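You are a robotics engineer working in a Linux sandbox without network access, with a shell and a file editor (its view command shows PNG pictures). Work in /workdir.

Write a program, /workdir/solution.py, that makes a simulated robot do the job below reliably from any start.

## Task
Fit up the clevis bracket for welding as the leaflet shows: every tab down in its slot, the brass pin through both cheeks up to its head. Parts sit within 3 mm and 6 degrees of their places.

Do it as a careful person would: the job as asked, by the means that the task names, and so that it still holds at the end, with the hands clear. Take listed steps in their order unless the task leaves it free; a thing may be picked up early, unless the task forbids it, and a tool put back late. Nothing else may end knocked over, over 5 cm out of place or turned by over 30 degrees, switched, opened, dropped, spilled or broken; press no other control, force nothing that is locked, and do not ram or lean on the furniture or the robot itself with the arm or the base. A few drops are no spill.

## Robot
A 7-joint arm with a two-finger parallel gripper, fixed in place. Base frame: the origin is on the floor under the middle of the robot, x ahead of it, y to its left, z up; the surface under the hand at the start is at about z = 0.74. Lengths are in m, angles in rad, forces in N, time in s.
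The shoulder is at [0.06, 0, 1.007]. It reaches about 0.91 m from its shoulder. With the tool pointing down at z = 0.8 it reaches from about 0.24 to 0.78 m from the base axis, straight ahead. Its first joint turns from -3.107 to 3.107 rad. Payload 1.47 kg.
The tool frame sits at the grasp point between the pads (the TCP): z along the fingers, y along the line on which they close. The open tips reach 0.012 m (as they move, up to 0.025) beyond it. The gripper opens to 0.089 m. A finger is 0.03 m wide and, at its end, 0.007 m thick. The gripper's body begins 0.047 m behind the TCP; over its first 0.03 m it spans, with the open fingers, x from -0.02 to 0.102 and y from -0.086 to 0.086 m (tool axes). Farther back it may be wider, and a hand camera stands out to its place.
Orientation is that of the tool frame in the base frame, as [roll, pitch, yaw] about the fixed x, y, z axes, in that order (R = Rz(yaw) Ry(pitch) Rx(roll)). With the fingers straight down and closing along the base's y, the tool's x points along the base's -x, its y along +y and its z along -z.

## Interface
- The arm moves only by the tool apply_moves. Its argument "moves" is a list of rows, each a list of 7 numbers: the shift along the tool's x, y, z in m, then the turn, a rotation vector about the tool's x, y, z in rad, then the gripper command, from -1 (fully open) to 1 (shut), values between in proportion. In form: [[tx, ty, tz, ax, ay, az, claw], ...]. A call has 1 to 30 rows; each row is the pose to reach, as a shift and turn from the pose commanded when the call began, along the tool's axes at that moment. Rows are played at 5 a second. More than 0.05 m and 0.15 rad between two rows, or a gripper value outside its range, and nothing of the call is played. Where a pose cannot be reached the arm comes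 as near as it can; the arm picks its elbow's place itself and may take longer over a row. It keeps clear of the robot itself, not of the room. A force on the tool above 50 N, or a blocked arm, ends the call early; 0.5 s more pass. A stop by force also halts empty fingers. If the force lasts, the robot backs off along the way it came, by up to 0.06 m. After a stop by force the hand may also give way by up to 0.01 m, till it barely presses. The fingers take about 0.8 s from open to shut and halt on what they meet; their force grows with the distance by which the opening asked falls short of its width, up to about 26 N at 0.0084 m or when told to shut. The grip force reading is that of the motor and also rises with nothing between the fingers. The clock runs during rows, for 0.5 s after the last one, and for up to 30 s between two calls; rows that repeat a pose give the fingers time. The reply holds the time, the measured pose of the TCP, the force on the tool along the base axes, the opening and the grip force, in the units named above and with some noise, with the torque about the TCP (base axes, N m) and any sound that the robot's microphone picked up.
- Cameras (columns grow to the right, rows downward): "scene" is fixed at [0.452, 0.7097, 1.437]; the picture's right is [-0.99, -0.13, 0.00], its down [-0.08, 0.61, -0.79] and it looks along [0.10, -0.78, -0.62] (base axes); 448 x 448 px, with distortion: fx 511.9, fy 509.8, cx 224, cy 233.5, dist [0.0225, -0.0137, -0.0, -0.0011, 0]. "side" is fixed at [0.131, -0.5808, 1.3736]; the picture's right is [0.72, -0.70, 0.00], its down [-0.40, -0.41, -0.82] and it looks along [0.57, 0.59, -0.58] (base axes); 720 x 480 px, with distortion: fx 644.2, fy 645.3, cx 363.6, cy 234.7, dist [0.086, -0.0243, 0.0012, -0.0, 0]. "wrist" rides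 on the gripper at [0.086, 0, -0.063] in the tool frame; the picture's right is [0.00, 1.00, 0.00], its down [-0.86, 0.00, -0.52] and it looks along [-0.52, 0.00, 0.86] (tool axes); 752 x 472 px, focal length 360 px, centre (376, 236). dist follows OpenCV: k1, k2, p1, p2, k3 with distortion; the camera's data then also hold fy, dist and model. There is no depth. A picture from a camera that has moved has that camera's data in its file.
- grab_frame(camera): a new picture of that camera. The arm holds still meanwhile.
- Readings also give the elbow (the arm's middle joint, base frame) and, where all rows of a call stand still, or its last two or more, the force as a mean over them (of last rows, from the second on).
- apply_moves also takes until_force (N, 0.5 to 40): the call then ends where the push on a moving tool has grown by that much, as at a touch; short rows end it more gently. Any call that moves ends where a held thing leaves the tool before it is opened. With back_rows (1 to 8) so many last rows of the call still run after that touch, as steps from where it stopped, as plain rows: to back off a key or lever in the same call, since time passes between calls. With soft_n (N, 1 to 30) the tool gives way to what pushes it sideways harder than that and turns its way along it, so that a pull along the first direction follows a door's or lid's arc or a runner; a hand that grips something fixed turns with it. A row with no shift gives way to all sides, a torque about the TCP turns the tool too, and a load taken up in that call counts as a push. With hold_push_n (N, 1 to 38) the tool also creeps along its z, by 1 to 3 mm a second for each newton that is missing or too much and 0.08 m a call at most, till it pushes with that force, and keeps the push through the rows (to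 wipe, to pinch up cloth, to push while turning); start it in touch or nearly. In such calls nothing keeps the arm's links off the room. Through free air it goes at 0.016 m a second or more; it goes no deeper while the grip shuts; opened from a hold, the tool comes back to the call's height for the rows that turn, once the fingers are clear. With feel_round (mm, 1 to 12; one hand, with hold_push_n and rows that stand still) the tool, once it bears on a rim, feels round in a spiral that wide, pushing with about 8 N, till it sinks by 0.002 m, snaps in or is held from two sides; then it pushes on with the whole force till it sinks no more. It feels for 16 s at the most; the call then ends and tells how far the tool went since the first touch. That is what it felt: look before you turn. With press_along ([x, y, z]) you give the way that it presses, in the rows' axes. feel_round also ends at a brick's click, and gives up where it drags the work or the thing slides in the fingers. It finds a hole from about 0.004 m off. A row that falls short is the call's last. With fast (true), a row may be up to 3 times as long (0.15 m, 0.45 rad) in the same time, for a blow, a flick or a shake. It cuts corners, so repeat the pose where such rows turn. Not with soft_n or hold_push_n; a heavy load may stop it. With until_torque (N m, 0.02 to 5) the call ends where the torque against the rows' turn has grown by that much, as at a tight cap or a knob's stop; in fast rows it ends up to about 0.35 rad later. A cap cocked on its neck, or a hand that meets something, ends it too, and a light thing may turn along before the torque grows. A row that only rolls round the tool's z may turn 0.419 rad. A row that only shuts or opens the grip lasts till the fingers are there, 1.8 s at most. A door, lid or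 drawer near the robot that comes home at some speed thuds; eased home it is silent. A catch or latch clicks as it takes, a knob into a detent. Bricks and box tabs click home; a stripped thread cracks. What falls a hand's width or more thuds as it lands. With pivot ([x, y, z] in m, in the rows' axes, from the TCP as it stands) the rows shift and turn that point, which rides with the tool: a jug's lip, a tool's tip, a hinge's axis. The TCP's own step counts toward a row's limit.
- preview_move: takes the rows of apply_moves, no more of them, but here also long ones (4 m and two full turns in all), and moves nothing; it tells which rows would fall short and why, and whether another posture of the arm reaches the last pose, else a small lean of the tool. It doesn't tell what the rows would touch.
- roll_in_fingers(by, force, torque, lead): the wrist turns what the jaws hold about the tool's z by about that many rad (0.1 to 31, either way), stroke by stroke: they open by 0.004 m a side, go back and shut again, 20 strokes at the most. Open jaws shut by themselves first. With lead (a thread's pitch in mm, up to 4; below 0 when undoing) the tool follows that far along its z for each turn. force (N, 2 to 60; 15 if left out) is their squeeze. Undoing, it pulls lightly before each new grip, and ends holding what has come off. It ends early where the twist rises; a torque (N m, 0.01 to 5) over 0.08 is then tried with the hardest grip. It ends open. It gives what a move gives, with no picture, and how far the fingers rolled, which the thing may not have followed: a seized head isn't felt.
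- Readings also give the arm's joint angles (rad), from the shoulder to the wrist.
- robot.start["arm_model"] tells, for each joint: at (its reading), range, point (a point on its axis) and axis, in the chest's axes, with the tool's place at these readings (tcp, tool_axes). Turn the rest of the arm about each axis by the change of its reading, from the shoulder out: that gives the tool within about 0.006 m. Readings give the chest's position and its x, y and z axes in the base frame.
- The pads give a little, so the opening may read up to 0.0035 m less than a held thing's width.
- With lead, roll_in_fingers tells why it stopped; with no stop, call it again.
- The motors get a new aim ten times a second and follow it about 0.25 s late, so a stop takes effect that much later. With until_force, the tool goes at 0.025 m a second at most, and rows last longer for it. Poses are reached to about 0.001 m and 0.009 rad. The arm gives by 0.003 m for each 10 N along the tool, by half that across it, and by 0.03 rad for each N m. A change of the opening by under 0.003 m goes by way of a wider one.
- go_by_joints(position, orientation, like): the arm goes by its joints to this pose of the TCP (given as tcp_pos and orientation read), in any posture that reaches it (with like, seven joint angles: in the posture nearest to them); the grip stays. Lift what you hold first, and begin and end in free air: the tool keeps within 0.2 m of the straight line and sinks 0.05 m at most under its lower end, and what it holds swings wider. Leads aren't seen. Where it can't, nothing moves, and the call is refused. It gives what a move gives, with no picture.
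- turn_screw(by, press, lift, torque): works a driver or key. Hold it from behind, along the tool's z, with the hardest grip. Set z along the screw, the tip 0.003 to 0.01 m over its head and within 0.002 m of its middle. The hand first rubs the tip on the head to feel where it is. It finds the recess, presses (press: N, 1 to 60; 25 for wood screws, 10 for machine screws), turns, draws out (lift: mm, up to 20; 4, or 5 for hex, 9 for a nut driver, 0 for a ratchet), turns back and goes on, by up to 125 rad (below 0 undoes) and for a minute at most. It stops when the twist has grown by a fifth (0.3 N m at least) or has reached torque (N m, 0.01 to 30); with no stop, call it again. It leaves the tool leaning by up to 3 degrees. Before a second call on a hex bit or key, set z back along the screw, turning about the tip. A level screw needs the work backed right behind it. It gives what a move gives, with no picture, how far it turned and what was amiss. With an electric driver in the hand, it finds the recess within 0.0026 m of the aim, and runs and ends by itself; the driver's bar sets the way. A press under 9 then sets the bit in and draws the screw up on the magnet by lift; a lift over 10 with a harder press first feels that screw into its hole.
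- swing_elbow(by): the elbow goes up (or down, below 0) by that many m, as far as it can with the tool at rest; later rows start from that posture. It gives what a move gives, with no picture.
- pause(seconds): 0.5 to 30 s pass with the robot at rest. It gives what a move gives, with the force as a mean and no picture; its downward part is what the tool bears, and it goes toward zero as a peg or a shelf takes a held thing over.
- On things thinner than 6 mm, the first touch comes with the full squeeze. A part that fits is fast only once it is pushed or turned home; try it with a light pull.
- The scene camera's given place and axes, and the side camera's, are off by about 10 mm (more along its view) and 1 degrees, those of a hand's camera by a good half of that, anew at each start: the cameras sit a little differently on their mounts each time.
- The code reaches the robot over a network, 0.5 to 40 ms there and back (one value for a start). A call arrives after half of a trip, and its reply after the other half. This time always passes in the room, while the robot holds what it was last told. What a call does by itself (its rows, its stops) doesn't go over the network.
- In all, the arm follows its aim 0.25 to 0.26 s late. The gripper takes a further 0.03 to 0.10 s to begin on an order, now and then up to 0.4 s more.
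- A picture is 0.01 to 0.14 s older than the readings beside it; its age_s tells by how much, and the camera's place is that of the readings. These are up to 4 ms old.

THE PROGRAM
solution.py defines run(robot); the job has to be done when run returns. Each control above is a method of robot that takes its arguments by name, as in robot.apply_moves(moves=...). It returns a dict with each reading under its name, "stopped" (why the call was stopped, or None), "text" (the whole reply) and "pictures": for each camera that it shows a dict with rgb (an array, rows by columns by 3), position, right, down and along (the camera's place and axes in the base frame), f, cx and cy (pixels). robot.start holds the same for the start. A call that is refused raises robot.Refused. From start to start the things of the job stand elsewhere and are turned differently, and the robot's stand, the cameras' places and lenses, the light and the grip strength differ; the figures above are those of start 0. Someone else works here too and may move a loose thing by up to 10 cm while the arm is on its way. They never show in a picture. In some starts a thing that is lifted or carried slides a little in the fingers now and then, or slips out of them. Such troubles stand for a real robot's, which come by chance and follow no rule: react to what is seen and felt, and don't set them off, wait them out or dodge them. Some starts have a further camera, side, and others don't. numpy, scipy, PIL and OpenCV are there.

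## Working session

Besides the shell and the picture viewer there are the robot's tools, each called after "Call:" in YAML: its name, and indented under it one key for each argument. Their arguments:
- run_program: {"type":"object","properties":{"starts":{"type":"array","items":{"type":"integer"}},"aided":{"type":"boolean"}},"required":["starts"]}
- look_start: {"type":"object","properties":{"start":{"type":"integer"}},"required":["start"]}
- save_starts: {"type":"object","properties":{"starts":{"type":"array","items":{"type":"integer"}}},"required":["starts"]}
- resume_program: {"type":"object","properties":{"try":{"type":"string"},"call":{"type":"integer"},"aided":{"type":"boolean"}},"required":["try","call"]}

Start 0 reads:
time: 0.0
tcp_pos: [0.4531, 0.0951, 1.0042]
orientation: [3.141, 0.0, 3.14]
force: [0.1, 0.5, -0.5]
torque: [0.01, 0.0, -0.01]
width: 0.089
gripper_force: 0.1
joint angles: [1.648, -0.721, -1.103, 2.142, -0.639, 1.415, -2.356]
elbow: [0.1196, -0.1733, 1.2448]
chest position: [0.0, 0.0001, 1.007]
chest axes: [[1.0, -0.0002, 0.0], [0.0002, 1.0, 0.0], [0.0, 0.0, 1.0]]
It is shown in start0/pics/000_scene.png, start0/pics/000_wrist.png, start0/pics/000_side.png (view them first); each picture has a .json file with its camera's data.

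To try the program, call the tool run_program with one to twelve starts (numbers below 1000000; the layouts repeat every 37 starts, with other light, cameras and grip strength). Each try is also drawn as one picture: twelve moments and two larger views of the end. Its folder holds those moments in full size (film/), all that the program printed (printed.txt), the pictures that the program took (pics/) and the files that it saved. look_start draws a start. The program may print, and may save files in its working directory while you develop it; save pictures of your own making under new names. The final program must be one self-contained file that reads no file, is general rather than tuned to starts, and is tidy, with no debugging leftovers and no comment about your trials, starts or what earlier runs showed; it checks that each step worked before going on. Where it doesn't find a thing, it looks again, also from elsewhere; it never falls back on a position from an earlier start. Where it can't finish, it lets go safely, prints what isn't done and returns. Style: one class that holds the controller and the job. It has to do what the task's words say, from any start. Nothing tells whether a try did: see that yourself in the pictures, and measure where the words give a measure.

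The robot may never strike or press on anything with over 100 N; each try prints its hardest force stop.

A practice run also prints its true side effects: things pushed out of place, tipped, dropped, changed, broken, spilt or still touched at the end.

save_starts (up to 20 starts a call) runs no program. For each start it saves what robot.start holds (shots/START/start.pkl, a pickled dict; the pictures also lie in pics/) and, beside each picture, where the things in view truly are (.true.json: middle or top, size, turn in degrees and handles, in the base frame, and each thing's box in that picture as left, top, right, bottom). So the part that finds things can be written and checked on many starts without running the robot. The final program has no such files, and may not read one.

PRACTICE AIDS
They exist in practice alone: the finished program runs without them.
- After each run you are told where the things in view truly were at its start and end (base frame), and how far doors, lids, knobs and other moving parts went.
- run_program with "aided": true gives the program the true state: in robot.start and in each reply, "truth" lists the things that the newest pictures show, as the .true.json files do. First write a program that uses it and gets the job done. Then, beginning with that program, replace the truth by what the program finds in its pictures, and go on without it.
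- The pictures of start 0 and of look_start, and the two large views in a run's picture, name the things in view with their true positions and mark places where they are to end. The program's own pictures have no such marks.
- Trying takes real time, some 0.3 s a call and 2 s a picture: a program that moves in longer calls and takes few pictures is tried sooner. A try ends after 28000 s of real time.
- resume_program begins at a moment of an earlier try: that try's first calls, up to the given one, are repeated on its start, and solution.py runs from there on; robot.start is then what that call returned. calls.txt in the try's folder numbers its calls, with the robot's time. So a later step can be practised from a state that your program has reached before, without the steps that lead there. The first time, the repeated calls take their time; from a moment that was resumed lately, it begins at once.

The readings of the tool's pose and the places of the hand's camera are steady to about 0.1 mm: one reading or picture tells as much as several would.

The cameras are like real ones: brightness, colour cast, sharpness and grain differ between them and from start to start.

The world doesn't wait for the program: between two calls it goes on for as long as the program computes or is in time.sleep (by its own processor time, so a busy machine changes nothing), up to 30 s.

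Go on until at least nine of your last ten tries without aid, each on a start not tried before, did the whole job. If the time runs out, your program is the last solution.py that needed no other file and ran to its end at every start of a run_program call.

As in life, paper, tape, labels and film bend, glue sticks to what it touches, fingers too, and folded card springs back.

```bash
cd /workdir; ls -laR . | head -50; for f in start0/pics/*.json; do echo $f; cat $f; echo; done; nproc; free -g; python3 -V; pip list 2>/dev/null
```

```text
.:
total 16
drwxr-xr-x  4 agent agent 4096 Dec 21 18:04 .
drwxr-xr-x 22 root  root  4096 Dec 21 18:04 ..
drwxr-xr-x  2 agent agent 4096 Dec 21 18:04 pics
drwxr-xr-x  3 agent agent 4096 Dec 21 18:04 start0

./pics:
total 8
drwxr-xr-x 2 agent agent 4096 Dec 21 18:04 .
drwxr-xr-x 4 agent agent 4096 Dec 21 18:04 ..

./start0:
total 12
drwxr-xr-x 3 agent agent 4096 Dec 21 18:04 .
drwxr-xr-x 4 agent agent 4096 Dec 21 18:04 ..
drwxr-xr-x 2 agent agent 4096 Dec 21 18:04 pics

./start0/pics:
total 1132
drwxr-xr-x 2 agent agent   4096 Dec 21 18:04 .
drwxr-xr-x 3 agent agent   4096 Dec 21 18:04 ..
-rw-r--r-- 1 agent agent    274 Jan  1  1970 000_scene.json
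-rw-r--r-- 1 agent agent 280608 Jan  1  1970 000_scene.png
-rw-r--r-- 1 agent agent    273 Jan  1  1970 000_side.json
-rw-r--r-- 1 agent agent 467232 Jan  1  1970 000_side.png
-rw-r--r-- 1 agent agent    195 Jan  1  1970 000_wrist.json
-rw-r--r-- 1 agent agent 382294 Jan  1  1970 000_wrist.png
start0/pics/000_scene.json
{"position": [0.452, 0.7097, 1.437], "right": [-0.9911, -0.1329, 0.0], "down": [-0.0822, 0.6134, -0.7855], "along": [0.1044, -0.7785, -0.6189], "f": 511.9, "cx": 224.0, "cy": 233.5, "fy": 509.8, "dist": [0.0225, -0.0137, -0.0, -0.0011, 0], "model": "radial", "age_s": 0.111}
start0/pics/000_side.json
{"position": [0.131, -0.5808, 1.3736], "right": [0.7189, -0.6951, 0.0], "down": [-0.3998, -0.4134, -0.8181], "along": [0.5687, 0.5881, -0.5751], "f": 644.2, "cx": 363.6, "cy": 234.7, "fy": 645.3, "dist": [0.086, -0.0243, 0.0012, -0.0, 0], "model": "radial", "age_s": 0.119}
start0/pics/000_wrist.json
{"position": [0.3665, 0.0956, 1.0668], "right": [0.0005, 1.0, 0.0011], "down": [0.8566, -0.0011, 0.5159], "along": [0.5159, 0.0007, -0.8566], "f": 360.5, "cx": 376.0, "cy": 236.0, "age_s": 0.109}
2
               total        used        free      shared  buff/cache   available
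Mem:               3           0           3           0           0           3
Swap:              0           0           0
Python 3.13.15
```

View /workdir/start0/pics/000_scene.png

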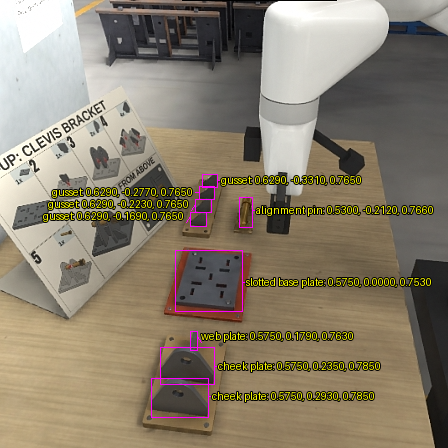

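View /workdir/start0/pics/000_wrist.png

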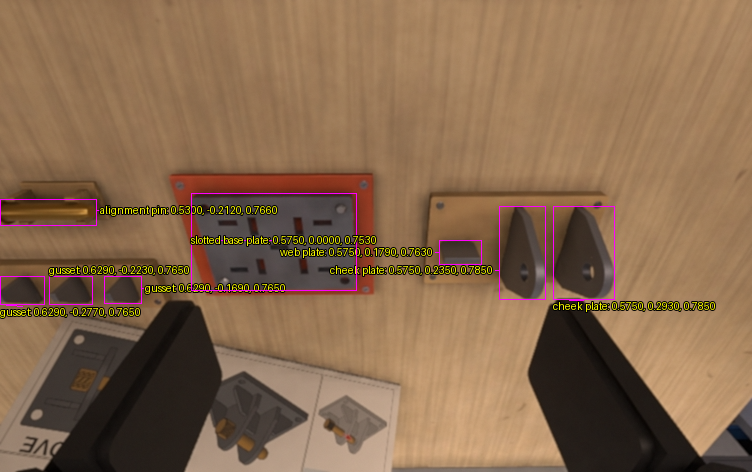

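View /workdir/start0/pics/000_side.png

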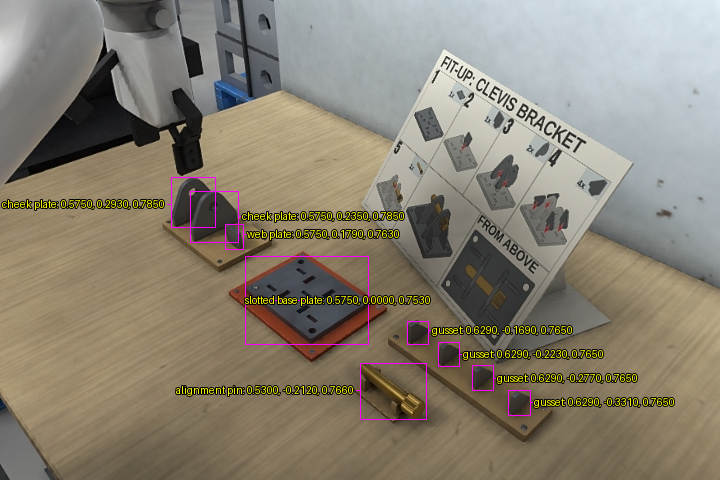

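Call:
save_starts:
  starts: [0,1,2,3,4,5,6,7,8,9,10,11,12,13,14,15,16,17,18,19]

```text
shots/0: start.pkl, pics/000_scene.true.json, pics/000_wrist.true.json, pics/000_side.true.json
shots/1: start.pkl, pics/000_scene.true.json, pics/000_wrist.true.json, pics/000_side.true.json
shots/2: start.pkl, pics/000_scene.true.json, pics/000_wrist.true.json, pics/000_side.true.json
shots/3: start.pkl, pics/000_scene.true.json, pics/000_wrist.true.json, pics/000_side.true.json
shots/4: start.pkl, pics/000_scene.true.json, pics/000_wrist.true.json, pics/000_side.true.json
shots/5: start.pkl, pics/000_scene.true.json, pics/000_wrist.true.json, pics/000_side.true.json
shots/6: start.pkl, pics/000_scene.true.json, pics/000_wrist.true.json, pics/000_side.true.json
shots/7: start.pkl, pics/000_scene.true.json, pics/000_wrist.true.json, pics/000_side.true.json
shots/8: start.pkl, pics/000_scene.true.json, pics/000_wrist.true.json, pics/000_side.true.json
shots/9: start.pkl, pics/000_scene.true.json, pics/000_wrist.true.json, pics/000_side.true.json
shots/10: start.pkl, pics/000_scene.true.json, pics/000_wrist.true.json, pics/000_side.true.json
shots/11: start.pkl, pics/000_scene.true.json, pics/000_wrist.true.json, pics/000_side.true.json
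shots/12: start.pkl, pics/000_scene.true.json, pics/000_wrist.true.json, pics/000_side.true.json
shots/13: start.pkl, pics/000_scene.true.json, pics/000_wrist.true.json, pics/000_side.true.json
shots/14: start.pkl, pics/000_scene.true.json, pics/000_wrist.true.json, pics/000_side.true.json
shots/15: start.pkl, pics/000_scene.true.json, pics/000_wrist.true.json, pics/000_side.true.json
shots/16: start.pkl, pics/000_scene.true.json, pics/000_wrist.true.json, pics/000_side.true.json
shots/17: start.pkl, pics/000_scene.true.json, pics/000_wrist.true.json, pics/000_side.true.json
shots/18: start.pkl, pics/000_scene.true.json, pics/000_wrist.true.json, pics/000_side.true.json
shots/19: start.pkl, pics/000_scene.true.json, pics/000_wrist.true.json, pics/000_side.true.json
```

```bash
cd /workdir; ls -R shots | head -40; python3 -c "
import numpy, scipy, cv2, PIL; print(numpy.__version__, scipy.__version__, cv2.__version__, PIL.__version__)
try:
    import matplotlib; print('mpl')
except Exception as e: print(e)
"; which gcc g++ cc
```

```text
shots:
0
1
10
11
12
13
14
15
16
17
18
19
2
3
4
5
6
7
8
9

shots/0:
pics
start.pkl

shots/0/pics:
000_scene.json
000_scene.png
000_scene.true.json
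000_side.json
000_side.png
000_side.true.json
000_wrist.json
000_wrist.png
000_wrist.true.json

shots/1:
pics
start.pkl
2.3.5 1.16.1 4.12.0 12.3.0
No module named 'matplotlib'which: no gcc in (/usr/local/sbin:/usr/local/bin:/usr/sbin:/usr/bin:/sbin:/bin)
which: no g++ in (/usr/local/sbin:/usr/local/bin:/usr/sbin:/usr/bin:/sbin:/bin)
which: no cc in (/usr/local/sbin:/usr/local/bin:/usr/sbin:/usr/bin:/sbin:/bin)
```

```bash
cd /workdir; cat shots/0/pics/000_scene.true.json; echo; cat shots/1/pics/000_side.true.json; echo; python3 -c "
import pickle
d=pickle.load(open('shots/0/start.pkl','rb'))
for k,v in d.items():
    if k=='pictures':
        for c,p in v.items():
            print(c,{a:(b if a!='rgb' else b.shape) for a,b in p.items()})
    else: print(k,v)
"
```

```text
{"time_s": 0.0, "things": [{"name": "cheek plate", "centre": [0.575, 0.293, 0.785], "size": [0.008, 0.084, 0.083], "yaw": -90.0, "tilt": 0, "foot_top_z": [0.743, 0.826], "box": [151, 378, 208, 417]}, {"name": "cheek plate", "centre": [0.575, 0.235, 0.785], "size": [0.008, 0.084, 0.083], "yaw": -90.0, "tilt": 0, "foot_top_z": [0.743, 0.826], "box": [160, 347, 214, 384]}, {"name": "web plate", "centre": [0.575, 0.179, 0.763], "size": [0.035, 0.006, 0.041], "yaw": -90.0, "tilt": 0, "foot_top_z": [0.743, 0.784], "box": [190, 331, 197, 350]}, {"name": "gusset", "centre": [0.629, -0.169, 0.765], "size": [0.036, 0.006, 0.043], "yaw": 0.0, "tilt": 0, "foot_top_z": [0.743, 0.786], "box": [190, 212, 206, 226]}, {"name": "gusset", "centre": [0.629, -0.223, 0.765], "size": [0.036, 0.006, 0.043], "yaw": 0.0, "tilt": 0, "foot_top_z": [0.743, 0.786], "box": [195, 199, 211, 212]}, {"name": "gusset", "centre": [0.629, -0.277, 0.765], "size": [0.036, 0.006, 0.043], "yaw": 0.0, "tilt": 0, "foot_top_z": [0.743, 0.786], "box":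 [199, 186, 214, 199]}, {"name": "gusset", "centre": [0.629, -0.331, 0.765], "size": [0.036, 0.006, 0.043], "yaw": 0.0, "tilt": 0, "foot_top_z": [0.743, 0.786], "box": [202, 174, 217, 187]}, {"name": "alignment pin", "centre": [0.53, -0.212, 0.766], "size": [0.024, 0.024, 0.096], "yaw": -91.0, "tilt": 90, "foot_top_z": [0.754, 0.778], "box": [239, 197, 252, 227]}, {"name": "slotted base plate", "centre": [0.575, 0.0, 0.753], "size": [0.15, 0.11, 0.01], "yaw": -90.0, "tilt": 0, "foot_top_z": [0.748, 0.758], "box": [175, 250, 242, 311]}]}
{"time_s": 0.0, "things": [{"name": "cheek plate", "centre": [0.625, 0.393, 0.785], "size": [0.008, 0.084, 0.083], "yaw": -90.0, "tilt": 0, "foot_top_z": [0.743, 0.826], "box": [253, 345, 295, 396]}, {"name": "cheek plate", "centre": [0.625, 0.335, 0.785], "size": [0.008, 0.084, 0.083], "yaw": -90.0, "tilt": 0, "foot_top_z": [0.743, 0.826], "box": [278, 326, 320, 376]}, {"name": "web plate", "centre": [0.625, 0.279, 0.763], "size": [0.035, 0.006, 0.041], "yaw": -90.0, "tilt": 0, "foot_top_z": [0.743, 0.784], "box": [312, 325, 329, 350]}, {"name": "gusset", "centre": [0.679, -0.069, 0.765], "size": [0.036, 0.006, 0.043], "yaw": 0.0, "tilt": 0, "foot_top_z": [0.743, 0.786], "box": [400, 237, 416, 252]}, {"name": "gusset", "centre": [0.679, -0.123, 0.765], "size": [0.036, 0.006, 0.043], "yaw": 0.0, "tilt": 0, "foot_top_z": [0.743, 0.786], "box": [414, 227, 430, 241]}, {"name": "gusset", "centre": [0.679, -0.177, 0.765], "size": [0.036, 0.006, 0.043], "yaw": 0.0, "tilt": 0, "foot_top_z": [0.743, 0.786], "box": [427, 217, 443, 231]}, {"name": "gusset", "centre": [0.679, -0.231, 0.765], "size": [0.036, 0.006, 0.043], "yaw": 0.0, "tilt": 0, "foot_top_z": [0.743, 0.786], "box": [440, 207, 456, 222]}, {"name": "alignment pin", "centre": [0.58, -0.112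, 0.766], "size": [0.024, 0.024, 0.096], "yaw": -91.0, "tilt": 90, "foot_top_z": [0.754, 0.778], "box": [444, 236, 474, 263]}, {"name": "slotted base plate", "centre": [0.625, 0.1, 0.753], "size": [0.15, 0.11, 0.01], "yaw": -90.0, "tilt": 0, "foot_top_z": [0.748, 0.758], "box": [335, 267, 426, 329]}]}
stopped None
text time: 0.0
tcp_pos: [0.4531, 0.0951, 1.0042]
orientation: [3.141, 0.0, 3.14]
force: [0.1, 0.5, -0.5]
torque: [0.01, 0.0, -0.01]
width: 0.089
gripper_force: 0.1
joint angles: [1.648, -0.721, -1.103, 2.142, -0.639, 1.415, -2.356]
elbow: [0.1196, -0.1733, 1.2448]
chest position: [0.0, 0.0001, 1.007]
chest axes: [[1.0, -0.0002, 0.0], [0.0002, 1.0, 0.0], [0.0, 0.0, 1.0]]
time 0.0
tcp_pos [0.4531, 0.0951, 1.0042]
orientation [3.141, 0.0, 3.14]
force [0.1, 0.5, -0.5]
torque [0.01, 0.0, -0.01]
width 0.089
gripper_force 0.1
joint angles [1.648, -0.721, -1.103, 2.142, -0.639, 1.415, -2.356]
elbow [0.1196, -0.1733, 1.2448]
chest position [0.0, 0.0001, 1.007]
chest axes [[1.0, -0.0002, 0.0], [0.0002, 1.0, 0.0], [0.0, 0.0, 1.0]]
scene {'position': array([0.452 , 0.7097, 1.437 ]), 'right': array([-0.9911, -0.1329,  0.    ]), 'down': array([-0.0822,  0.6134, -0.7855]), 'along': array([ 0.1044, -0.7785, -0.6189]), 'f': 511.9, 'cx': 224.0, 'cy': 233.5, 'fy': 509.8, 'dist': array([ 0.0225, -0.0137, -0.    , -0.0011,  0.    ]), 'model': 'radial', 'age_s': 0.111, 'rgb': (448, 448, 3)}
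wrist {'position': array([0.3665, 0.0956, 1.0668]), 'right': array([5.0e-04, 1.0e+00, 1.1e-03]), 'down': array([ 0.8566, -0.0011,  0.5159]), 'along': array([ 5.159e-01,  7.000e-04, -8.566e-01]), 'f': 360.5, 'cx': 376.0, 'cy': 236.0, 'age_s': 0.109, 'rgb': (472, 752, 3)}
side {'position': array([ 0.131 , -0.5808,  1.3736]), 'right': array([ 0.7189, -0.6951,  0.    ]), 'down': array([-0.3998, -0.4134, -0.8181]), 'along': array([ 0.5687,  0.5881, -0.5751]), 'f': 644.2, 'cx': 363.6, 'cy': 234.7, 'fy': 645.3, 'dist': array([ 0.086 , -0.0243,  0.0012, -0.    ,  0.    ]), 'model': 'radial', 'age_s': 0.119, 'rgb': (480, 720, 3)}
arm_model {'at': [1.64742, -0.721, -1.10235, 2.14152, -0.63897, 1.41529, -2.35654], 'range': [[-3.05433, 3.05433], [-2.02458, 2.05949], [-3.05433, 3.05433], [-0.05236, 3.15905], [-3.05433, 3.05433], [-1.65806, 3.10669], [-3.05433, 3.05433]], 'point': [[0.06, 0.0, 0.0], [0.06, 0.0, 0.0], [0.0748, -0.1929, 0.2201], [0.1202, -0.1715, 0.2357], [0.3992, 0.0415, 0.2441], [0.3992, 0.0415, 0.2441], [0.453, 0.0952, 0.1471]], 'axis': [[0.0, 0.0, 1.0], [-0.9971, -0.0766, 0.0], [0.0505, -0.6582, 0.7511], [-0.5015, 0.6337, 0.589], [0.6995, 0.6976, -0.1549], [-0.7062, 0.7081, -0.0001], [0.0, -0.0001, -1.0]], 'slides': [False, False, False, False, False, False, False], 'tcp': [0.453, 0.0952, -0.0027], 'tool_axes': [[-1.0, 0.001, 0.0], [0.001, 1.0, -0.0001], [0.0, -0.0001, -1.0]]}
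```

Call:
save_starts:
  starts: [20,21,22,23,24,25,26,27,28,29,30,31,32,33,34,35,36]

```text
shots/20: start.pkl, pics/000_scene.true.json, pics/000_wrist.true.json, pics/000_side.true.json
shots/21: start.pkl, pics/000_scene.true.json, pics/000_wrist.true.json, pics/000_side.true.json
shots/22: start.pkl, pics/000_scene.true.json, pics/000_wrist.true.json, pics/000_side.true.json
shots/23: start.pkl, pics/000_scene.true.json, pics/000_wrist.true.json, pics/000_side.true.json
shots/24: start.pkl, pics/000_scene.true.json, pics/000_wrist.true.json, pics/000_side.true.json
shots/25: start.pkl, pics/000_scene.true.json, pics/000_wrist.true.json, pics/000_side.true.json
shots/26: start.pkl, pics/000_scene.true.json, pics/000_wrist.true.json, pics/000_side.true.json
shots/27: start.pkl, pics/000_scene.true.json, pics/000_wrist.true.json, pics/000_side.true.json
shots/28: start.pkl, pics/000_scene.true.json, pics/000_wrist.true.json, pics/000_side.true.json
shots/29: start.pkl, pics/000_scene.true.json, pics/000_wrist.true.json, pics/000_side.true.json
shots/30: start.pkl, pics/000_scene.true.json, pics/000_wrist.true.json, pics/000_side.true.json
shots/31: start.pkl, pics/000_scene.true.json, pics/000_wrist.true.json, pics/000_side.true.json
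shots/32: start.pkl, pics/000_scene.true.json, pics/000_wrist.true.json, pics/000_side.true.json
shots/33: start.pkl, pics/000_scene.true.json, pics/000_wrist.true.json, pics/000_side.true.json
shots/34: start.pkl, pics/000_scene.true.json, pics/000_wrist.true.json, pics/000_side.true.json
shots/35: start.pkl, pics/000_scene.true.json, pics/000_wrist.true.json, pics/000_side.true.json
shots/36: start.pkl, pics/000_scene.true.json, pics/000_wrist.true.json, pics/000_side.true.json
```

```bash
cd /workdir; cat > lst.py <<'E'
import json,pickle,glob,os
for s in range(37):
    d=pickle.load(open(f'shots/{s}/start.pkl','rb'))
    T={}
    for f in glob.glob(f'shots/{s}/pics/*.true.json'):
        for t in json.load(open(f))['things']:
            T[(t['name'],tuple(t['centre']))]=t
    print('---',s,list(d['pictures']),d['tcp_pos'],d['orientation'],d['chest position'])
    for k,t in sorted(T.items()):
        print('   ',t['name'],t['centre'],t['size'],t['yaw'],t['tilt'])
E
python3 lst.py | head -150
```

```text
--- 0 ['scene', 'wrist', 'side'] [0.4531, 0.0951, 1.0042] [3.141, 0.0, 3.14] [0.0, 0.0001, 1.007]
    alignment pin [0.53, -0.212, 0.766] [0.024, 0.024, 0.096] -91.0 90
    cheek plate [0.575, 0.235, 0.785] [0.008, 0.084, 0.083] -90.0 0
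    cheek plate [0.575, 0.293, 0.785] [0.008, 0.084, 0.083] -90.0 0
    gusset [0.629, -0.331, 0.765] [0.036, 0.006, 0.043] 0.0 0
    gusset [0.629, -0.277, 0.765] [0.036, 0.006, 0.043] 0.0 0
    gusset [0.629, -0.223, 0.765] [0.036, 0.006, 0.043] 0.0 0
    gusset [0.629, -0.169, 0.765] [0.036, 0.006, 0.043] 0.0 0
    slotted base plate [0.575, 0.0, 0.753] [0.15, 0.11, 0.01] -90.0 0
    web plate [0.575, 0.179, 0.763] [0.035, 0.006, 0.041] -90.0 0
--- 1 ['scene', 'wrist', 'side'] [0.3424, 0.1149, 1.0006] [3.141, 0.0, -3.141] [-0.0001, 0.0, 1.007]
    alignment pin [0.58, -0.112, 0.766] [0.024, 0.024, 0.096] -91.0 90
    cheek plate [0.625, 0.335, 0.785] [0.008, 0.084, 0.083] -90.0 0
    cheek plate [0.625, 0.393, 0.785] [0.008, 0.084, 0.083] -90.0 0
    gusset [0.679, -0.231, 0.765] [0.036, 0.006, 0.043] 0.0 0
    gusset [0.679, -0.177, 0.765] [0.036, 0.006, 0.043] 0.0 0
    gusset [0.679, -0.123, 0.765] [0.036, 0.006, 0.043] 0.0 0
    gusset [0.679, -0.069, 0.765] [0.036, 0.006, 0.043] 0.0 0
    slotted base plate [0.625, 0.1, 0.753] [0.15, 0.11, 0.01] -90.0 0
    web plate [0.625, 0.279, 0.763] [0.035, 0.006, 0.041] -90.0 0
--- 2 ['scene', 'wrist', 'side'] [0.3745, 0.0904, 1.0931] [3.142, 0.0, -3.142] [-0.0002, -0.0, 1.0069]
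    alignment pin [0.58, -0.162, 0.766] [0.024, 0.024, 0.096] -91.0 90
    cheek plate [0.625, 0.285, 0.785] [0.008, 0.084, 0.083] -90.0 0
    cheek plate [0.625, 0.343, 0.785] [0.008, 0.084, 0.083] -90.0 0
    gusset [0.679, -0.281, 0.765] [0.036, 0.006, 0.043] 0.0 0
    gusset [0.679, -0.227, 0.765] [0.036, 0.006, 0.043] 0.0 0
    gusset [0.679, -0.173, 0.765] [0.036, 0.006, 0.043] 0.0 0
    gusset [0.679, -0.119, 0.765] [0.036, 0.006, 0.043] 0.0 0
    slotted base plate [0.625, 0.05, 0.753] [0.15, 0.11, 0.01] -90.0 0
    web plate [0.625, 0.229, 0.763] [0.035, 0.006, 0.041] -90.0 0
--- 3 ['scene', 'wrist', 'side'] [0.4569, 0.0739, 1.0431] [3.141, 0.0, 3.14] [0.0, 0.0001, 1.007]
    alignment pin [0.63, -0.162, 0.766] [0.024, 0.024, 0.096] -91.0 90
    cheek plate [0.675, 0.285, 0.785] [0.008, 0.084, 0.083] -90.0 0
    cheek plate [0.675, 0.343, 0.785] [0.008, 0.084, 0.083] -90.0 0
    gusset [0.729, -0.281, 0.765] [0.036, 0.006, 0.043] 0.0 0
    gusset [0.729, -0.227, 0.765] [0.036, 0.006, 0.043] 0.0 0
    gusset [0.729, -0.173, 0.765] [0.036, 0.006, 0.043] 0.0 0
    gusset [0.729, -0.119, 0.765] [0.036, 0.006, 0.043] 0.0 0
    slotted base plate [0.675, 0.05, 0.753] [0.15, 0.11, 0.01] -90.0 0
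    web plate [0.675, 0.229, 0.763] [0.035, 0.006, 0.041] -90.0 0
--- 4 ['scene', 'wrist', 'side'] [0.4876, -0.0108, 1.0494] [-3.141, 0.0, 3.142] [0.0001, -0.0002, 1.007]
    alignment pin [0.53, -0.212, 0.766] [0.024, 0.024, 0.096] -91.0 90
    cheek plate [0.575, 0.235, 0.785] [0.008, 0.084, 0.083] -90.0 0
    cheek plate [0.575, 0.293, 0.785] [0.008, 0.084, 0.083] -90.0 0
    gusset [0.629, -0.331, 0.765] [0.036, 0.006, 0.043] 0.0 0
    gusset [0.629, -0.277, 0.765] [0.036, 0.006, 0.043] 0.0 0
    gusset [0.629, -0.223, 0.765] [0.036, 0.006, 0.043] 0.0 0
    gusset [0.629, -0.169, 0.765] [0.036, 0.006, 0.043] 0.0 0
    leaflet [0.852, 0.08, 0.873] [0.42, 0.193, 0.265] -103.0 0
    slotted base plate [0.575, 0.0, 0.753] [0.15, 0.11, 0.01] -90.0 0
    web plate [0.575, 0.179, 0.763] [0.035, 0.006, 0.041] -90.0 0
--- 5 ['scene', 'wrist', 'side'] [0.4593, -0.0593, 1.0358] [-3.142, 0.0, 3.141] [-0.0, -0.0001, 1.007]
    alignment pin [0.63, -0.162, 0.766] [0.024, 0.024, 0.096] -91.0 90
    cheek plate [0.675, 0.285, 0.785] [0.008, 0.084, 0.083] -90.0 0
    cheek plate [0.675, 0.343, 0.785] [0.008, 0.084, 0.083] -90.0 0
    gusset [0.729, -0.281, 0.765] [0.036, 0.006, 0.043] 0.0 0
    gusset [0.729, -0.227, 0.765] [0.036, 0.006, 0.043] 0.0 0
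    gusset [0.729, -0.173, 0.765] [0.036, 0.006, 0.043] 0.0 0
    gusset [0.729, -0.119, 0.765] [0.036, 0.006, 0.043] 0.0 0
    slotted base plate [0.675, 0.05, 0.753] [0.15, 0.11, 0.01] -90.0 0
    web plate [0.675, 0.229, 0.763] [0.035, 0.006, 0.041] -90.0 0
--- 6 ['scene', 'wrist', 'side'] [0.4666, -0.1871, 1.0926] [3.141, 0.0, 3.141] [-0.0, -0.0, 1.0071]
    alignment pin [0.58, -0.112, 0.766] [0.024, 0.024, 0.096] -91.0 90
    cheek plate [0.625, 0.335, 0.785] [0.008, 0.084, 0.083] -90.0 0
    cheek plate [0.625, 0.393, 0.785] [0.008, 0.084, 0.083] -90.0 0
    gusset [0.679, -0.231, 0.765] [0.036, 0.006, 0.043] 0.0 0
    gusset [0.679, -0.177, 0.765] [0.036, 0.006, 0.043] 0.0 0
    gusset [0.679, -0.123, 0.765] [0.036, 0.006, 0.043] 0.0 0
    gusset [0.679, -0.069, 0.765] [0.036, 0.006, 0.043] 0.0 0
    web plate [0.625, 0.279, 0.763] [0.035, 0.006, 0.041] -90.0 0
--- 7 ['scene', 'wrist', 'side'] [0.413, 0.3383, 1.0573] [-3.141, 0.0, -3.142] [0.0003, -0.0001, 1.0069]
    alignment pin [0.58, -0.112, 0.766] [0.024, 0.024, 0.096] -91.0 90
    cheek plate [0.625, 0.335, 0.785] [0.008, 0.084, 0.083] -90.0 0
    cheek plate [0.625, 0.393, 0.785] [0.008, 0.084, 0.083] -90.0 0
    gusset [0.679, -0.231, 0.765] [0.036, 0.006, 0.043] 0.0 0
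    gusset [0.679, -0.177, 0.765] [0.036, 0.006, 0.043] 0.0 0
    gusset [0.679, -0.123, 0.765] [0.036, 0.006, 0.043] 0.0 0
    gusset [0.679, -0.069, 0.765] [0.036, 0.006, 0.043] 0.0 0
    slotted base plate [0.625, 0.1, 0.753] [0.15, 0.11, 0.01] -90.0 0
    web plate [0.625, 0.279, 0.763] [0.035, 0.006, 0.041] -90.0 0
--- 8 ['scene', 'wrist', 'side'] [0.2842, 0.3198, 1.0654] [-3.141, 0.0, 3.141] [-0.0001, -0.0001, 1.0069]
    alignment pin [0.58, -0.162, 0.766] [0.024, 0.024, 0.096] -91.0 90
    cheek plate [0.625, 0.285, 0.785] [0.008, 0.084, 0.083] -90.0 0
    cheek plate [0.625, 0.343, 0.785] [0.008, 0.084, 0.083] -90.0 0
    gusset [0.679, -0.281, 0.765] [0.036, 0.006, 0.043] 0.0 0
    gusset [0.679, -0.227, 0.765] [0.036, 0.006, 0.043] 0.0 0
    gusset [0.679, -0.173, 0.765] [0.036, 0.006, 0.043] 0.0 0
    gusset [0.679, -0.119, 0.765] [0.036, 0.006, 0.043] 0.0 0
    web plate [0.625, 0.229, 0.763] [0.035, 0.006, 0.041] -90.0 0
--- 9 ['scene', 'wrist', 'side'] [0.4821, -0.0346, 1.052] [-3.14, 0.0, 3.14] [0.0, 0.0, 1.007]
    alignment pin [0.63, -0.212, 0.766] [0.024, 0.024, 0.096] -91.0 90
    cheek plate [0.675, 0.235, 0.785] [0.008, 0.084, 0.083] -90.0 0
    cheek plate [0.675, 0.293, 0.785] [0.008, 0.084, 0.083] -90.0 0
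    gusset [0.729, -0.331, 0.765] [0.036, 0.006, 0.043] 0.0 0
    gusset [0.729, -0.277, 0.765] [0.036, 0.006, 0.043] 0.0 0
    gusset [0.729, -0.223, 0.765] [0.036, 0.006, 0.043] 0.0 0
    gusset [0.729, -0.169, 0.765] [0.036, 0.006, 0.043] 0.0 0
    slotted base plate [0.675, 0.0, 0.753] [0.15, 0.11, 0.01] -90.0 0
    web plate [0.675, 0.179, 0.763] [0.035, 0.006, 0.041] -90.0 0
--- 10 ['scene', 'wrist', 'side'] [0.3054, 0.3059, 1.0495] [-3.141, 0.0, 3.141] [-0.0, 0.0002, 1.0069]
    alignment pin [0.58, -0.062, 0.766] [0.024, 0.024, 0.096] -91.0 90
    cheek plate [0.625, 0.385, 0.785] [0.008, 0.084, 0.083] -90.0 0
    cheek plate [0.625, 0.443, 0.785] [0.008, 0.084, 0.083] -90.0 0
    gusset [0.679, -0.181, 0.765] [0.036, 0.006, 0.043] 0.0 0
    gusset [0.679, -0.127, 0.765] [0.036, 0.006, 0.043] 0.0 0
    gusset [0.679, -0.073, 0.765] [0.036, 0.006, 0.043] 0.0 0
    gusset [0.679, -0.019, 0.765] [0.036, 0.006, 0.043] 0.0 0
    web plate [0.625, 0.329, 0.763] [0.035, 0.006, 0.041] -90.0 0
--- 11 ['scene', 'wrist', 'side'] [0.3813, 0.0896, 1.0929] [-3.142, 0.0, 3.141] [-0.0001, -0.0001, 1.0071]
    alignment pin [0.53, -0.212, 0.766] [0.024, 0.024, 0.096] -91.0 90
    cheek plate [0.575, 0.235, 0.785] [0.008, 0.084, 0.083] -90.0 0
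    cheek plate [0.575, 0.293, 0.785] [0.008, 0.084, 0.083] -90.0 0
    gusset [0.629, -0.331, 0.765] [0.036, 0.006, 0.043] 0.0 0
    gusset [0.629, -0.277, 0.765] [0.036, 0.006, 0.043] 0.0 0
    gusset [0.629, -0.223, 0.765] [0.036, 0.006, 0.043] 0.0 0
    gusset [0.629, -0.169, 0.765] [0.036, 0.006, 0.043] 0.0 0
    slotted base plate [0.575, 0.0, 0.753] [0.15, 0.11, 0.01] -90.0 0
    web plate [0.575, 0.179, 0.763] [0.035, 0.006, 0.041] -90.0 0
--- 12 ['scene', 'wrist', 'side'] [0.4404, -0.0385, 1.0081] [3.141, 0.0, -3.141] [-0.0, -0.0, 1.0069]
    alignment pin [0.58, -0.212, 0.766] [0.024, 0.024, 0.096] -91.0 90
    cheek plate [0.625, 0.235, 0.785] [0.008, 0.084, 0.083] -90.0 0
    cheek plate [0.625, 0.293, 0.785] [0.008, 0.084, 0.083] -90.0 0
    gusset [0.679, -0.331, 0.765] [0.036, 0.006, 0.043] 0.0 0
    gusset [0.679, -0.277, 0.765] [0.036, 0.006, 0.043] 0.0 0
    gusset [0.679, -0.223, 0.765] [0.036, 0.006, 0.043] 0.0 0
    gusset [0.679, -0.169, 0.765] [0.036, 0.006, 0.043] 0.0 0
    slotted base plate [0.625, 0.0, 0.753] [0.15, 0.11, 0.01] -90.0 0
    web plate [0.625, 0.179, 0.763] [0.035, 0.006, 0.041] -90.0 0
--- 13 ['scene', 'wrist', 'side'] [0.3548, 0.1343, 1.093] [-3.142, 0.0, -3.142] [-0.0, -0.0, 1.007]
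    alignment pin [0.63, -0.112, 0.766] [0.024, 0.024, 0.096] -91.0 90
    cheek plate [0.675, 0.335, 0.785] [0.008, 0.084, 0.083] -90.0 0
    cheek plate [0.675, 0.393, 0.785] [0.008, 0.084, 0.083] -90.0 0
    gusset [0.729, -0.231, 0.765] [0.036, 0.006, 0.043] 0.0 0
    gusset [0.729, -0.177, 0.765] [0.036, 0.006, 0.043] 0.0 0
    gusset [0.729, -0.123, 0.765] [0.036, 0.006, 0.043] 0.0 0
    gusset [0.729, -0.069, 0.765] [0.036, 0.006, 0.043] 0.0 0
    web plate [0.675, 0.279, 0.763] [0.035, 0.006, 0.041] -90.0 0
--- 14 ['scene', 'wrist', 'side'] [0.4342, -0.1605, 1.0011] [-3.141, 0.0, 3.141] [-0.0001, -0.0001, 1.0069]
    alignment pin [0.53, -0.162, 0.766] [0.024, 0.024, 0.096] -91.0 90
    cheek plate [0.575, 0.285, 0.785] [0.008, 0.084, 0.083] -90.0 0
    cheek plate [0.575, 0.343, 0.785] [0.008, 0.084, 0.083] -90.0 0
    gusset [0.629, -0.281, 0.765] [0.036, 0.006, 0.043] 0.0 0
    gusset [0.629, -0.227, 0.765] [0.036, 0.006, 0.043] 0.0 0
    gusset [0.629, -0.173, 0.765] [0.036, 0.006, 0.043] 0.0 0
    gusset [0.629, -0.119, 0.765] [0.036, 0.006, 0.043] 0.0 0
    slotted base plate [0.575, 0.05, 0.753] [0.15, 0.11, 0.01] -90.0 0
    web plate [0.575, 0.229, 0.763] [0.035, 0.006, 0.041] -90.0 0
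--- 15 ['scene', 'wrist', 'side'] [0.4135, -0.1405, 1.0662] [-3.141, 0.0, 3.141] [0.0002, 0.0001, 1.0069]
    alignment pin [0.58, -0.112, 0.766] [0.024, 0.024, 0.096] -91.0 90
    cheek plate [0.625, 0.335, 0.785] [0.008, 0.084, 0.083] -90.0 0Traceback (most recent call last):
  File "/workdir/lst.py", line 10, in <module>
    print('   ',t['name'],t['centre'],t['size'],t['yaw'],t['tilt'])
    ~~~~~^^^^^^^^^^^^^^^^^^^^^^^^^^^^^^^^^^^^^^^^^^^^^^^^^^^^^^^^^^
BrokenPipeError: [Errno 32] Broken pipe
```

```bash
cd /workdir; mkdir -p v; python3 -c "
import cv2,numpy as np
for g in range(3):
    ims=[cv2.imread(f'shots/{s}/pics/000_scene.png') for s in range(g*12,g*12+12)]
    ims=[cv2.resize(i,(448,448)) for i in ims]
    cv2.imwrite(f'v/scene{g}.png',np.vstack([np.hstack(ims[r*4:r*4+4]) for r in range(3)]))
    ims=[cv2.imread(f'shots/{s}/pics/000_wrist.png') for s in range(g*12,g*12+12)]
    ims=[cv2.resize(i,(600,376)) for i in ims]
    cv2.imwrite(f'v/wrist{g}.png',np.vstack([np.hstack(ims[r*3:r*3+3]) for r in range(4)]))
im=cv2.imread('shots/0/pics/000_side.png')
cv2.imwrite('v/a.png',cv2.resize(im[40:360,350:650],None,fx=4,fy=4,interpolation=cv2.INTER_CUBIC))
"
```

```text
(no output)
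```

View /workdir/v/a.png

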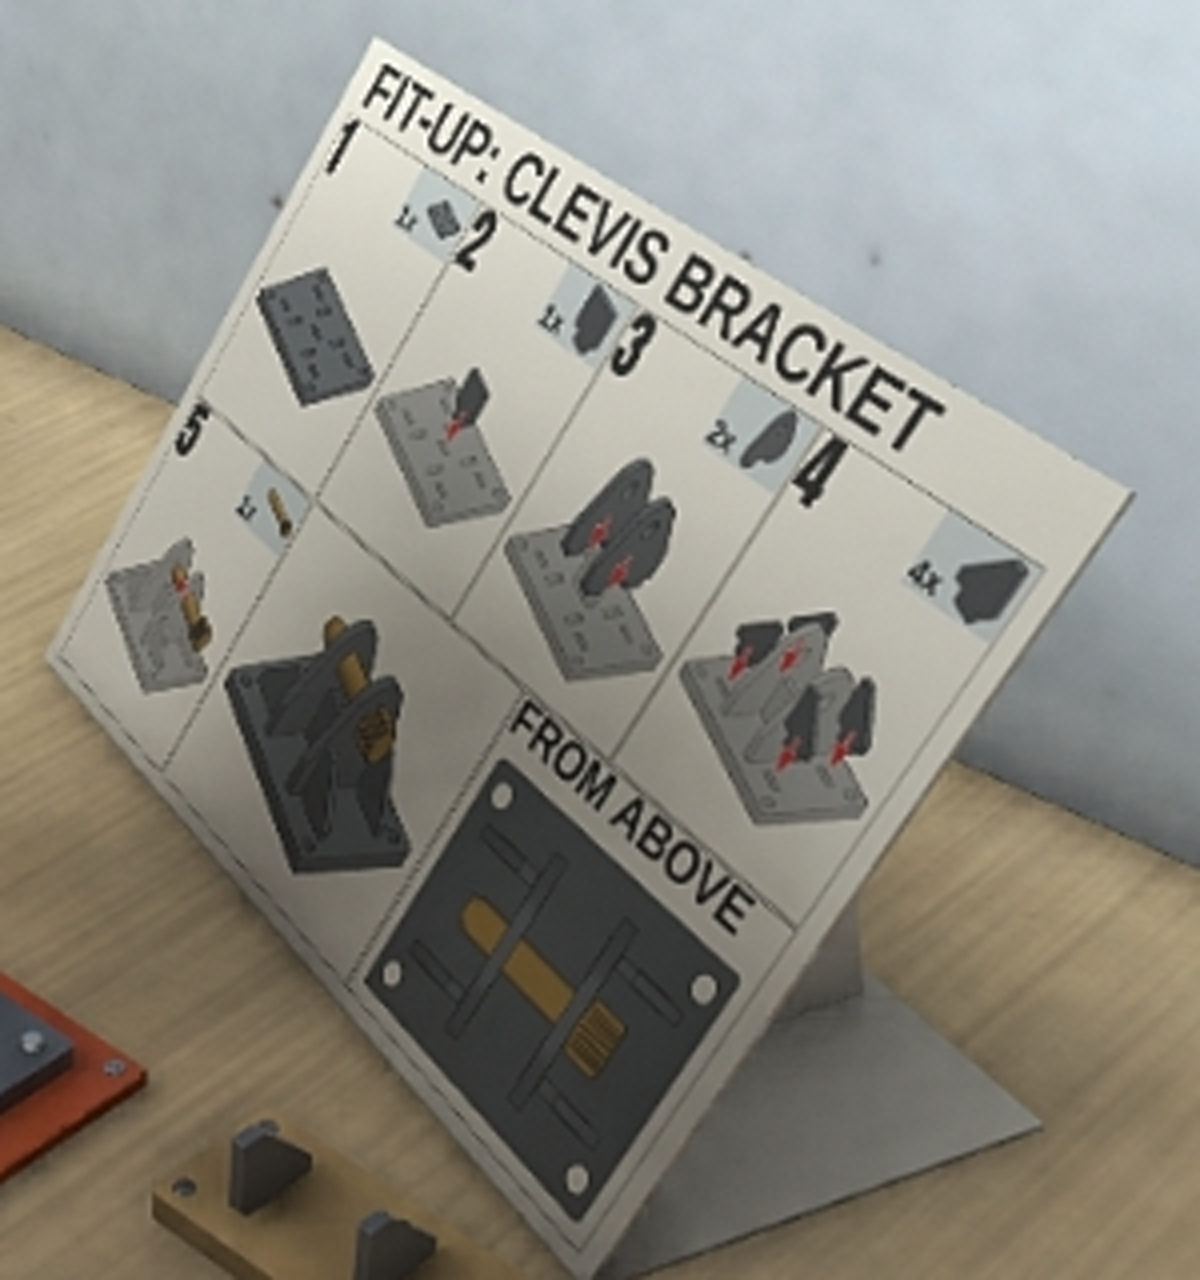

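View /workdir/v/scene0.png

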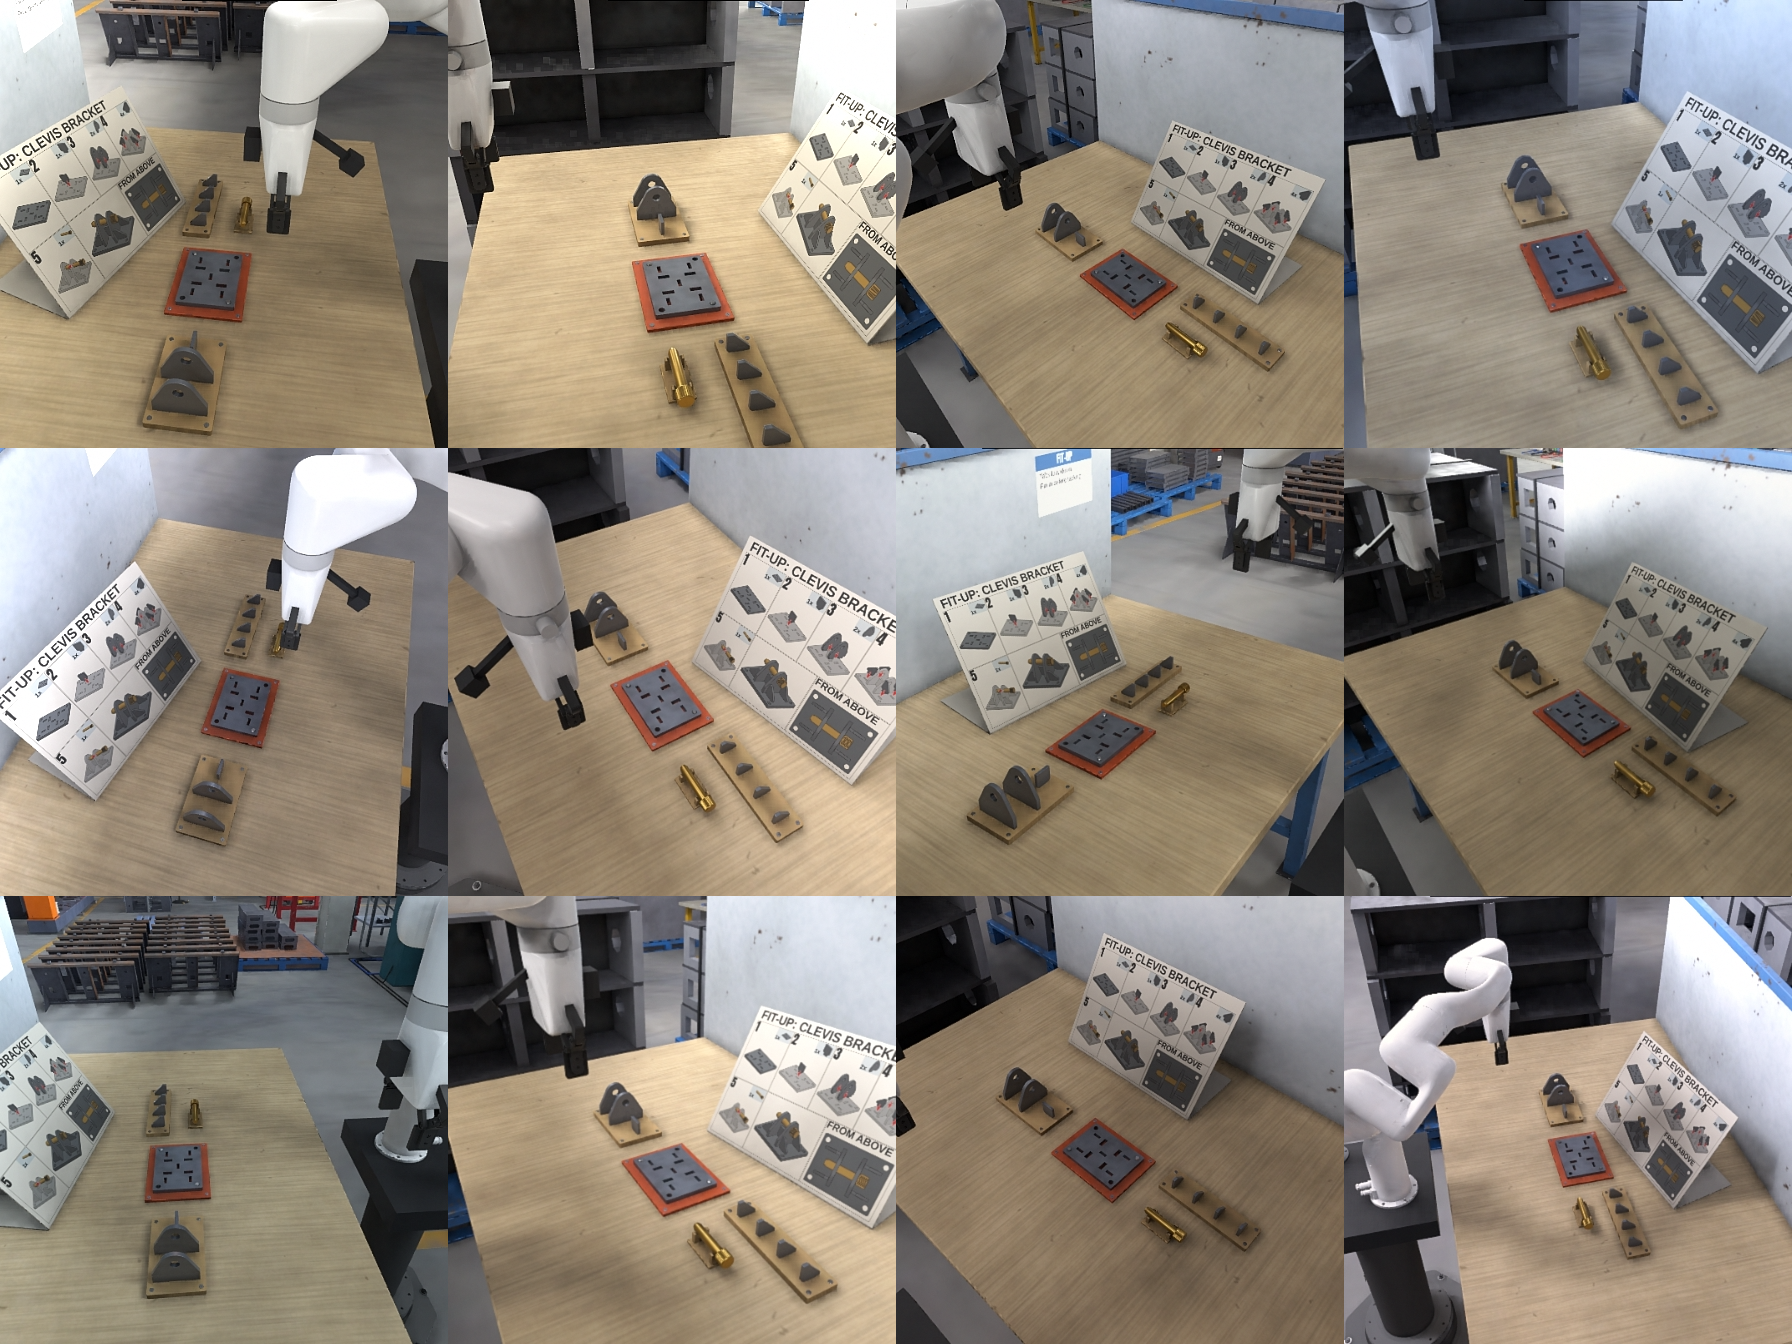

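```bash
cd /workdir; cat > lst.py <<'E'
import json,pickle,glob,os
import numpy as np
for s in range(37):
    d=pickle.load(open(f'shots/{s}/start.pkl','rb'))
    T={}
    for f in glob.glob(f'shots/{s}/pics/*.true.json'):
        for t in json.load(open(f))['things']:
            T[(t['name'],tuple(t['centre']))]=t
    w=[t for t in T.values() if t['name']=='web plate']
    ref=np.array(w[0]['centre'])-[0,.179,0] if w else np.zeros(3)
    print(s,len(d['pictures']),d['tcp_pos'],ref.round(3),' '.join(f"{t['name'][0]}{(np.array(t['centre'])-ref)[:2].round(3).tolist()}{t['yaw']:.0f}" for k,t in sorted(T.items()) if t['name'][0] in 'al'), len(T), sorted(set(t['yaw'] for t in T.values())))
E
python3 lst.py
```

```text
0 3 [0.4531, 0.0951, 1.0042] [0.575 0.    0.763] a[-0.045, -0.212]-91 9 [-91.0, -90.0, 0.0]
1 3 [0.3424, 0.1149, 1.0006] [0.625 0.1   0.763] a[-0.045, -0.212]-91 9 [-91.0, -90.0, 0.0]
2 3 [0.3745, 0.0904, 1.0931] [0.625 0.05  0.763] a[-0.045, -0.212]-91 9 [-91.0, -90.0, 0.0]
3 3 [0.4569, 0.0739, 1.0431] [0.675 0.05  0.763] a[-0.045, -0.212]-91 9 [-91.0, -90.0, 0.0]
4 3 [0.4876, -0.0108, 1.0494] [0.575 0.    0.763] a[-0.045, -0.212]-91 l[0.277, 0.08]-103 10 [-103.0, -91.0, -90.0, 0.0]
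5 3 [0.4593, -0.0593, 1.0358] [0.675 0.05  0.763] a[-0.045, -0.212]-91 9 [-91.0, -90.0, 0.0]
6 3 [0.4666, -0.1871, 1.0926] [0.625 0.1   0.763] a[-0.045, -0.212]-91 8 [-91.0, -90.0, 0.0]
7 3 [0.413, 0.3383, 1.0573] [0.625 0.1   0.763] a[-0.045, -0.212]-91 9 [-91.0, -90.0, 0.0]
8 3 [0.2842, 0.3198, 1.0654] [0.625 0.05  0.763] a[-0.045, -0.212]-91 8 [-91.0, -90.0, 0.0]
9 3 [0.4821, -0.0346, 1.052] [0.675 0.    0.763] a[-0.045, -0.212]-91 9 [-91.0, -90.0, 0.0]
10 3 [0.3054, 0.3059, 1.0495] [0.625 0.15  0.763] a[-0.045, -0.212]-91 8 [-91.0, -90.0, 0.0]
11 3 [0.3813, 0.0896, 1.0929] [0.575 0.    0.763] a[-0.045, -0.212]-91 9 [-91.0, -90.0, 0.0]
12 3 [0.4404, -0.0385, 1.0081] [0.625 0.    0.763] a[-0.045, -0.212]-91 9 [-91.0, -90.0, 0.0]
13 3 [0.3548, 0.1343, 1.093] [0.675 0.1   0.763] a[-0.045, -0.212]-91 8 [-91.0, -90.0, 0.0]
14 3 [0.4342, -0.1605, 1.0011] [0.575 0.05  0.763] a[-0.045, -0.212]-91 9 [-91.0, -90.0, 0.0]
15 3 [0.4135, -0.1405, 1.0662] [0.625 0.1   0.763] a[-0.045, -0.212]-91 9 [-91.0, -90.0, 0.0]
16 3 [0.4231, 0.3259, 1.0088] [0.575 0.15  0.763] a[-0.045, -0.212]-91 9 [-91.0, -90.0, 0.0]
17 3 [0.4032, 0.2273, 1.0745] [0.675 0.1   0.763] a[-0.045, -0.212]-91 9 [-91.0, -90.0, 0.0]
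18 3 [0.4488, 0.114, 1.0294] [ 0.625 -0.05   0.763] a[-0.045, -0.212]-91 9 [-91.0, -90.0, 0.0]
19 3 [0.3578, 0.3179, 1.03] [0.575 0.15  0.763] a[-0.045, -0.212]-91 9 [-91.0, -90.0, 0.0]
20 3 [0.3492, 0.1598, 1.0559] [0.625 0.    0.763] a[-0.045, -0.212]-91 9 [-91.0, -90.0, 0.0]
21 3 [0.4536, -0.093, 1.0441] [0.625 0.    0.763] a[-0.045, -0.212]-91 9 [-91.0, -90.0, 0.0]
22 3 [0.3824, 0.0847, 1.0719] [0.575 0.1   0.763] a[-0.045, -0.212]-91 9 [-91.0, -90.0, 0.0]
23 3 [0.4303, -0.17, 1.01] [0.675 0.    0.763] a[-0.045, -0.212]-91 9 [-91.0, -90.0, 0.0]
24 3 [0.4514, 0.1513, 1.0682] [0.625 0.05  0.763] a[-0.045, -0.212]-91 9 [-91.0, -90.0, 0.0]
25 3 [0.4577, -0.071, 1.0565] [0.625 0.15  0.763] a[-0.045, -0.212]-91 9 [-91.0, -90.0, 0.0]
26 3 [0.4596, -0.1815, 1.0452] [0.625 0.05  0.763] a[-0.045, -0.212]-91 9 [-91.0, -90.0, 0.0]
27 3 [0.4227, 0.3263, 1.0442] [0.575 0.1   0.763] a[-0.045, -0.212]-91 9 [-91.0, -90.0, 0.0]
28 3 [0.466, 0.008, 1.0409] [0.675 0.1   0.763] a[-0.045, -0.212]-91 9 [-91.0, -90.0, 0.0]
29 3 [0.4714, -0.1983, 1.0815] [0.575 0.05  0.763] a[-0.045, -0.212]-91 9 [-91.0, -90.0, 0.0]
30 3 [0.2211, 0.2845, 1.063] [0.675 0.1   0.763] a[-0.045, -0.212]-91 8 [-91.0, -90.0, 0.0]
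31 3 [0.3997, -0.2065, 1.0623] [0.625 0.    0.763] a[-0.045, -0.212]-91 9 [-91.0, -90.0, 0.0]
32 3 [0.3772, -0.2703, 1.0704] [0.675 0.    0.763] a[-0.045, -0.212]-91 8 [-91.0, -90.0, 0.0]
33 3 [0.4581, -0.2106, 1.01] [0.575 0.05  0.763] a[-0.045, -0.212]-91 9 [-91.0, -90.0, 0.0]
34 3 [0.3042, 0.3716, 1.0369] [0.575 0.1   0.763] a[-0.045, -0.212]-91 8 [-91.0, -90.0, 0.0]
35 3 [0.3999, 0.354, 1.0755] [0.625 0.1   0.763] a[-0.045, -0.212]-91 8 [-91.0, -90.0, 0.0]
36 3 [0.418, 0.1983, 1.0508] [0.625 0.1   0.763] a[-0.045, -0.212]-91 9 [-91.0, -90.0, 0.0]
```

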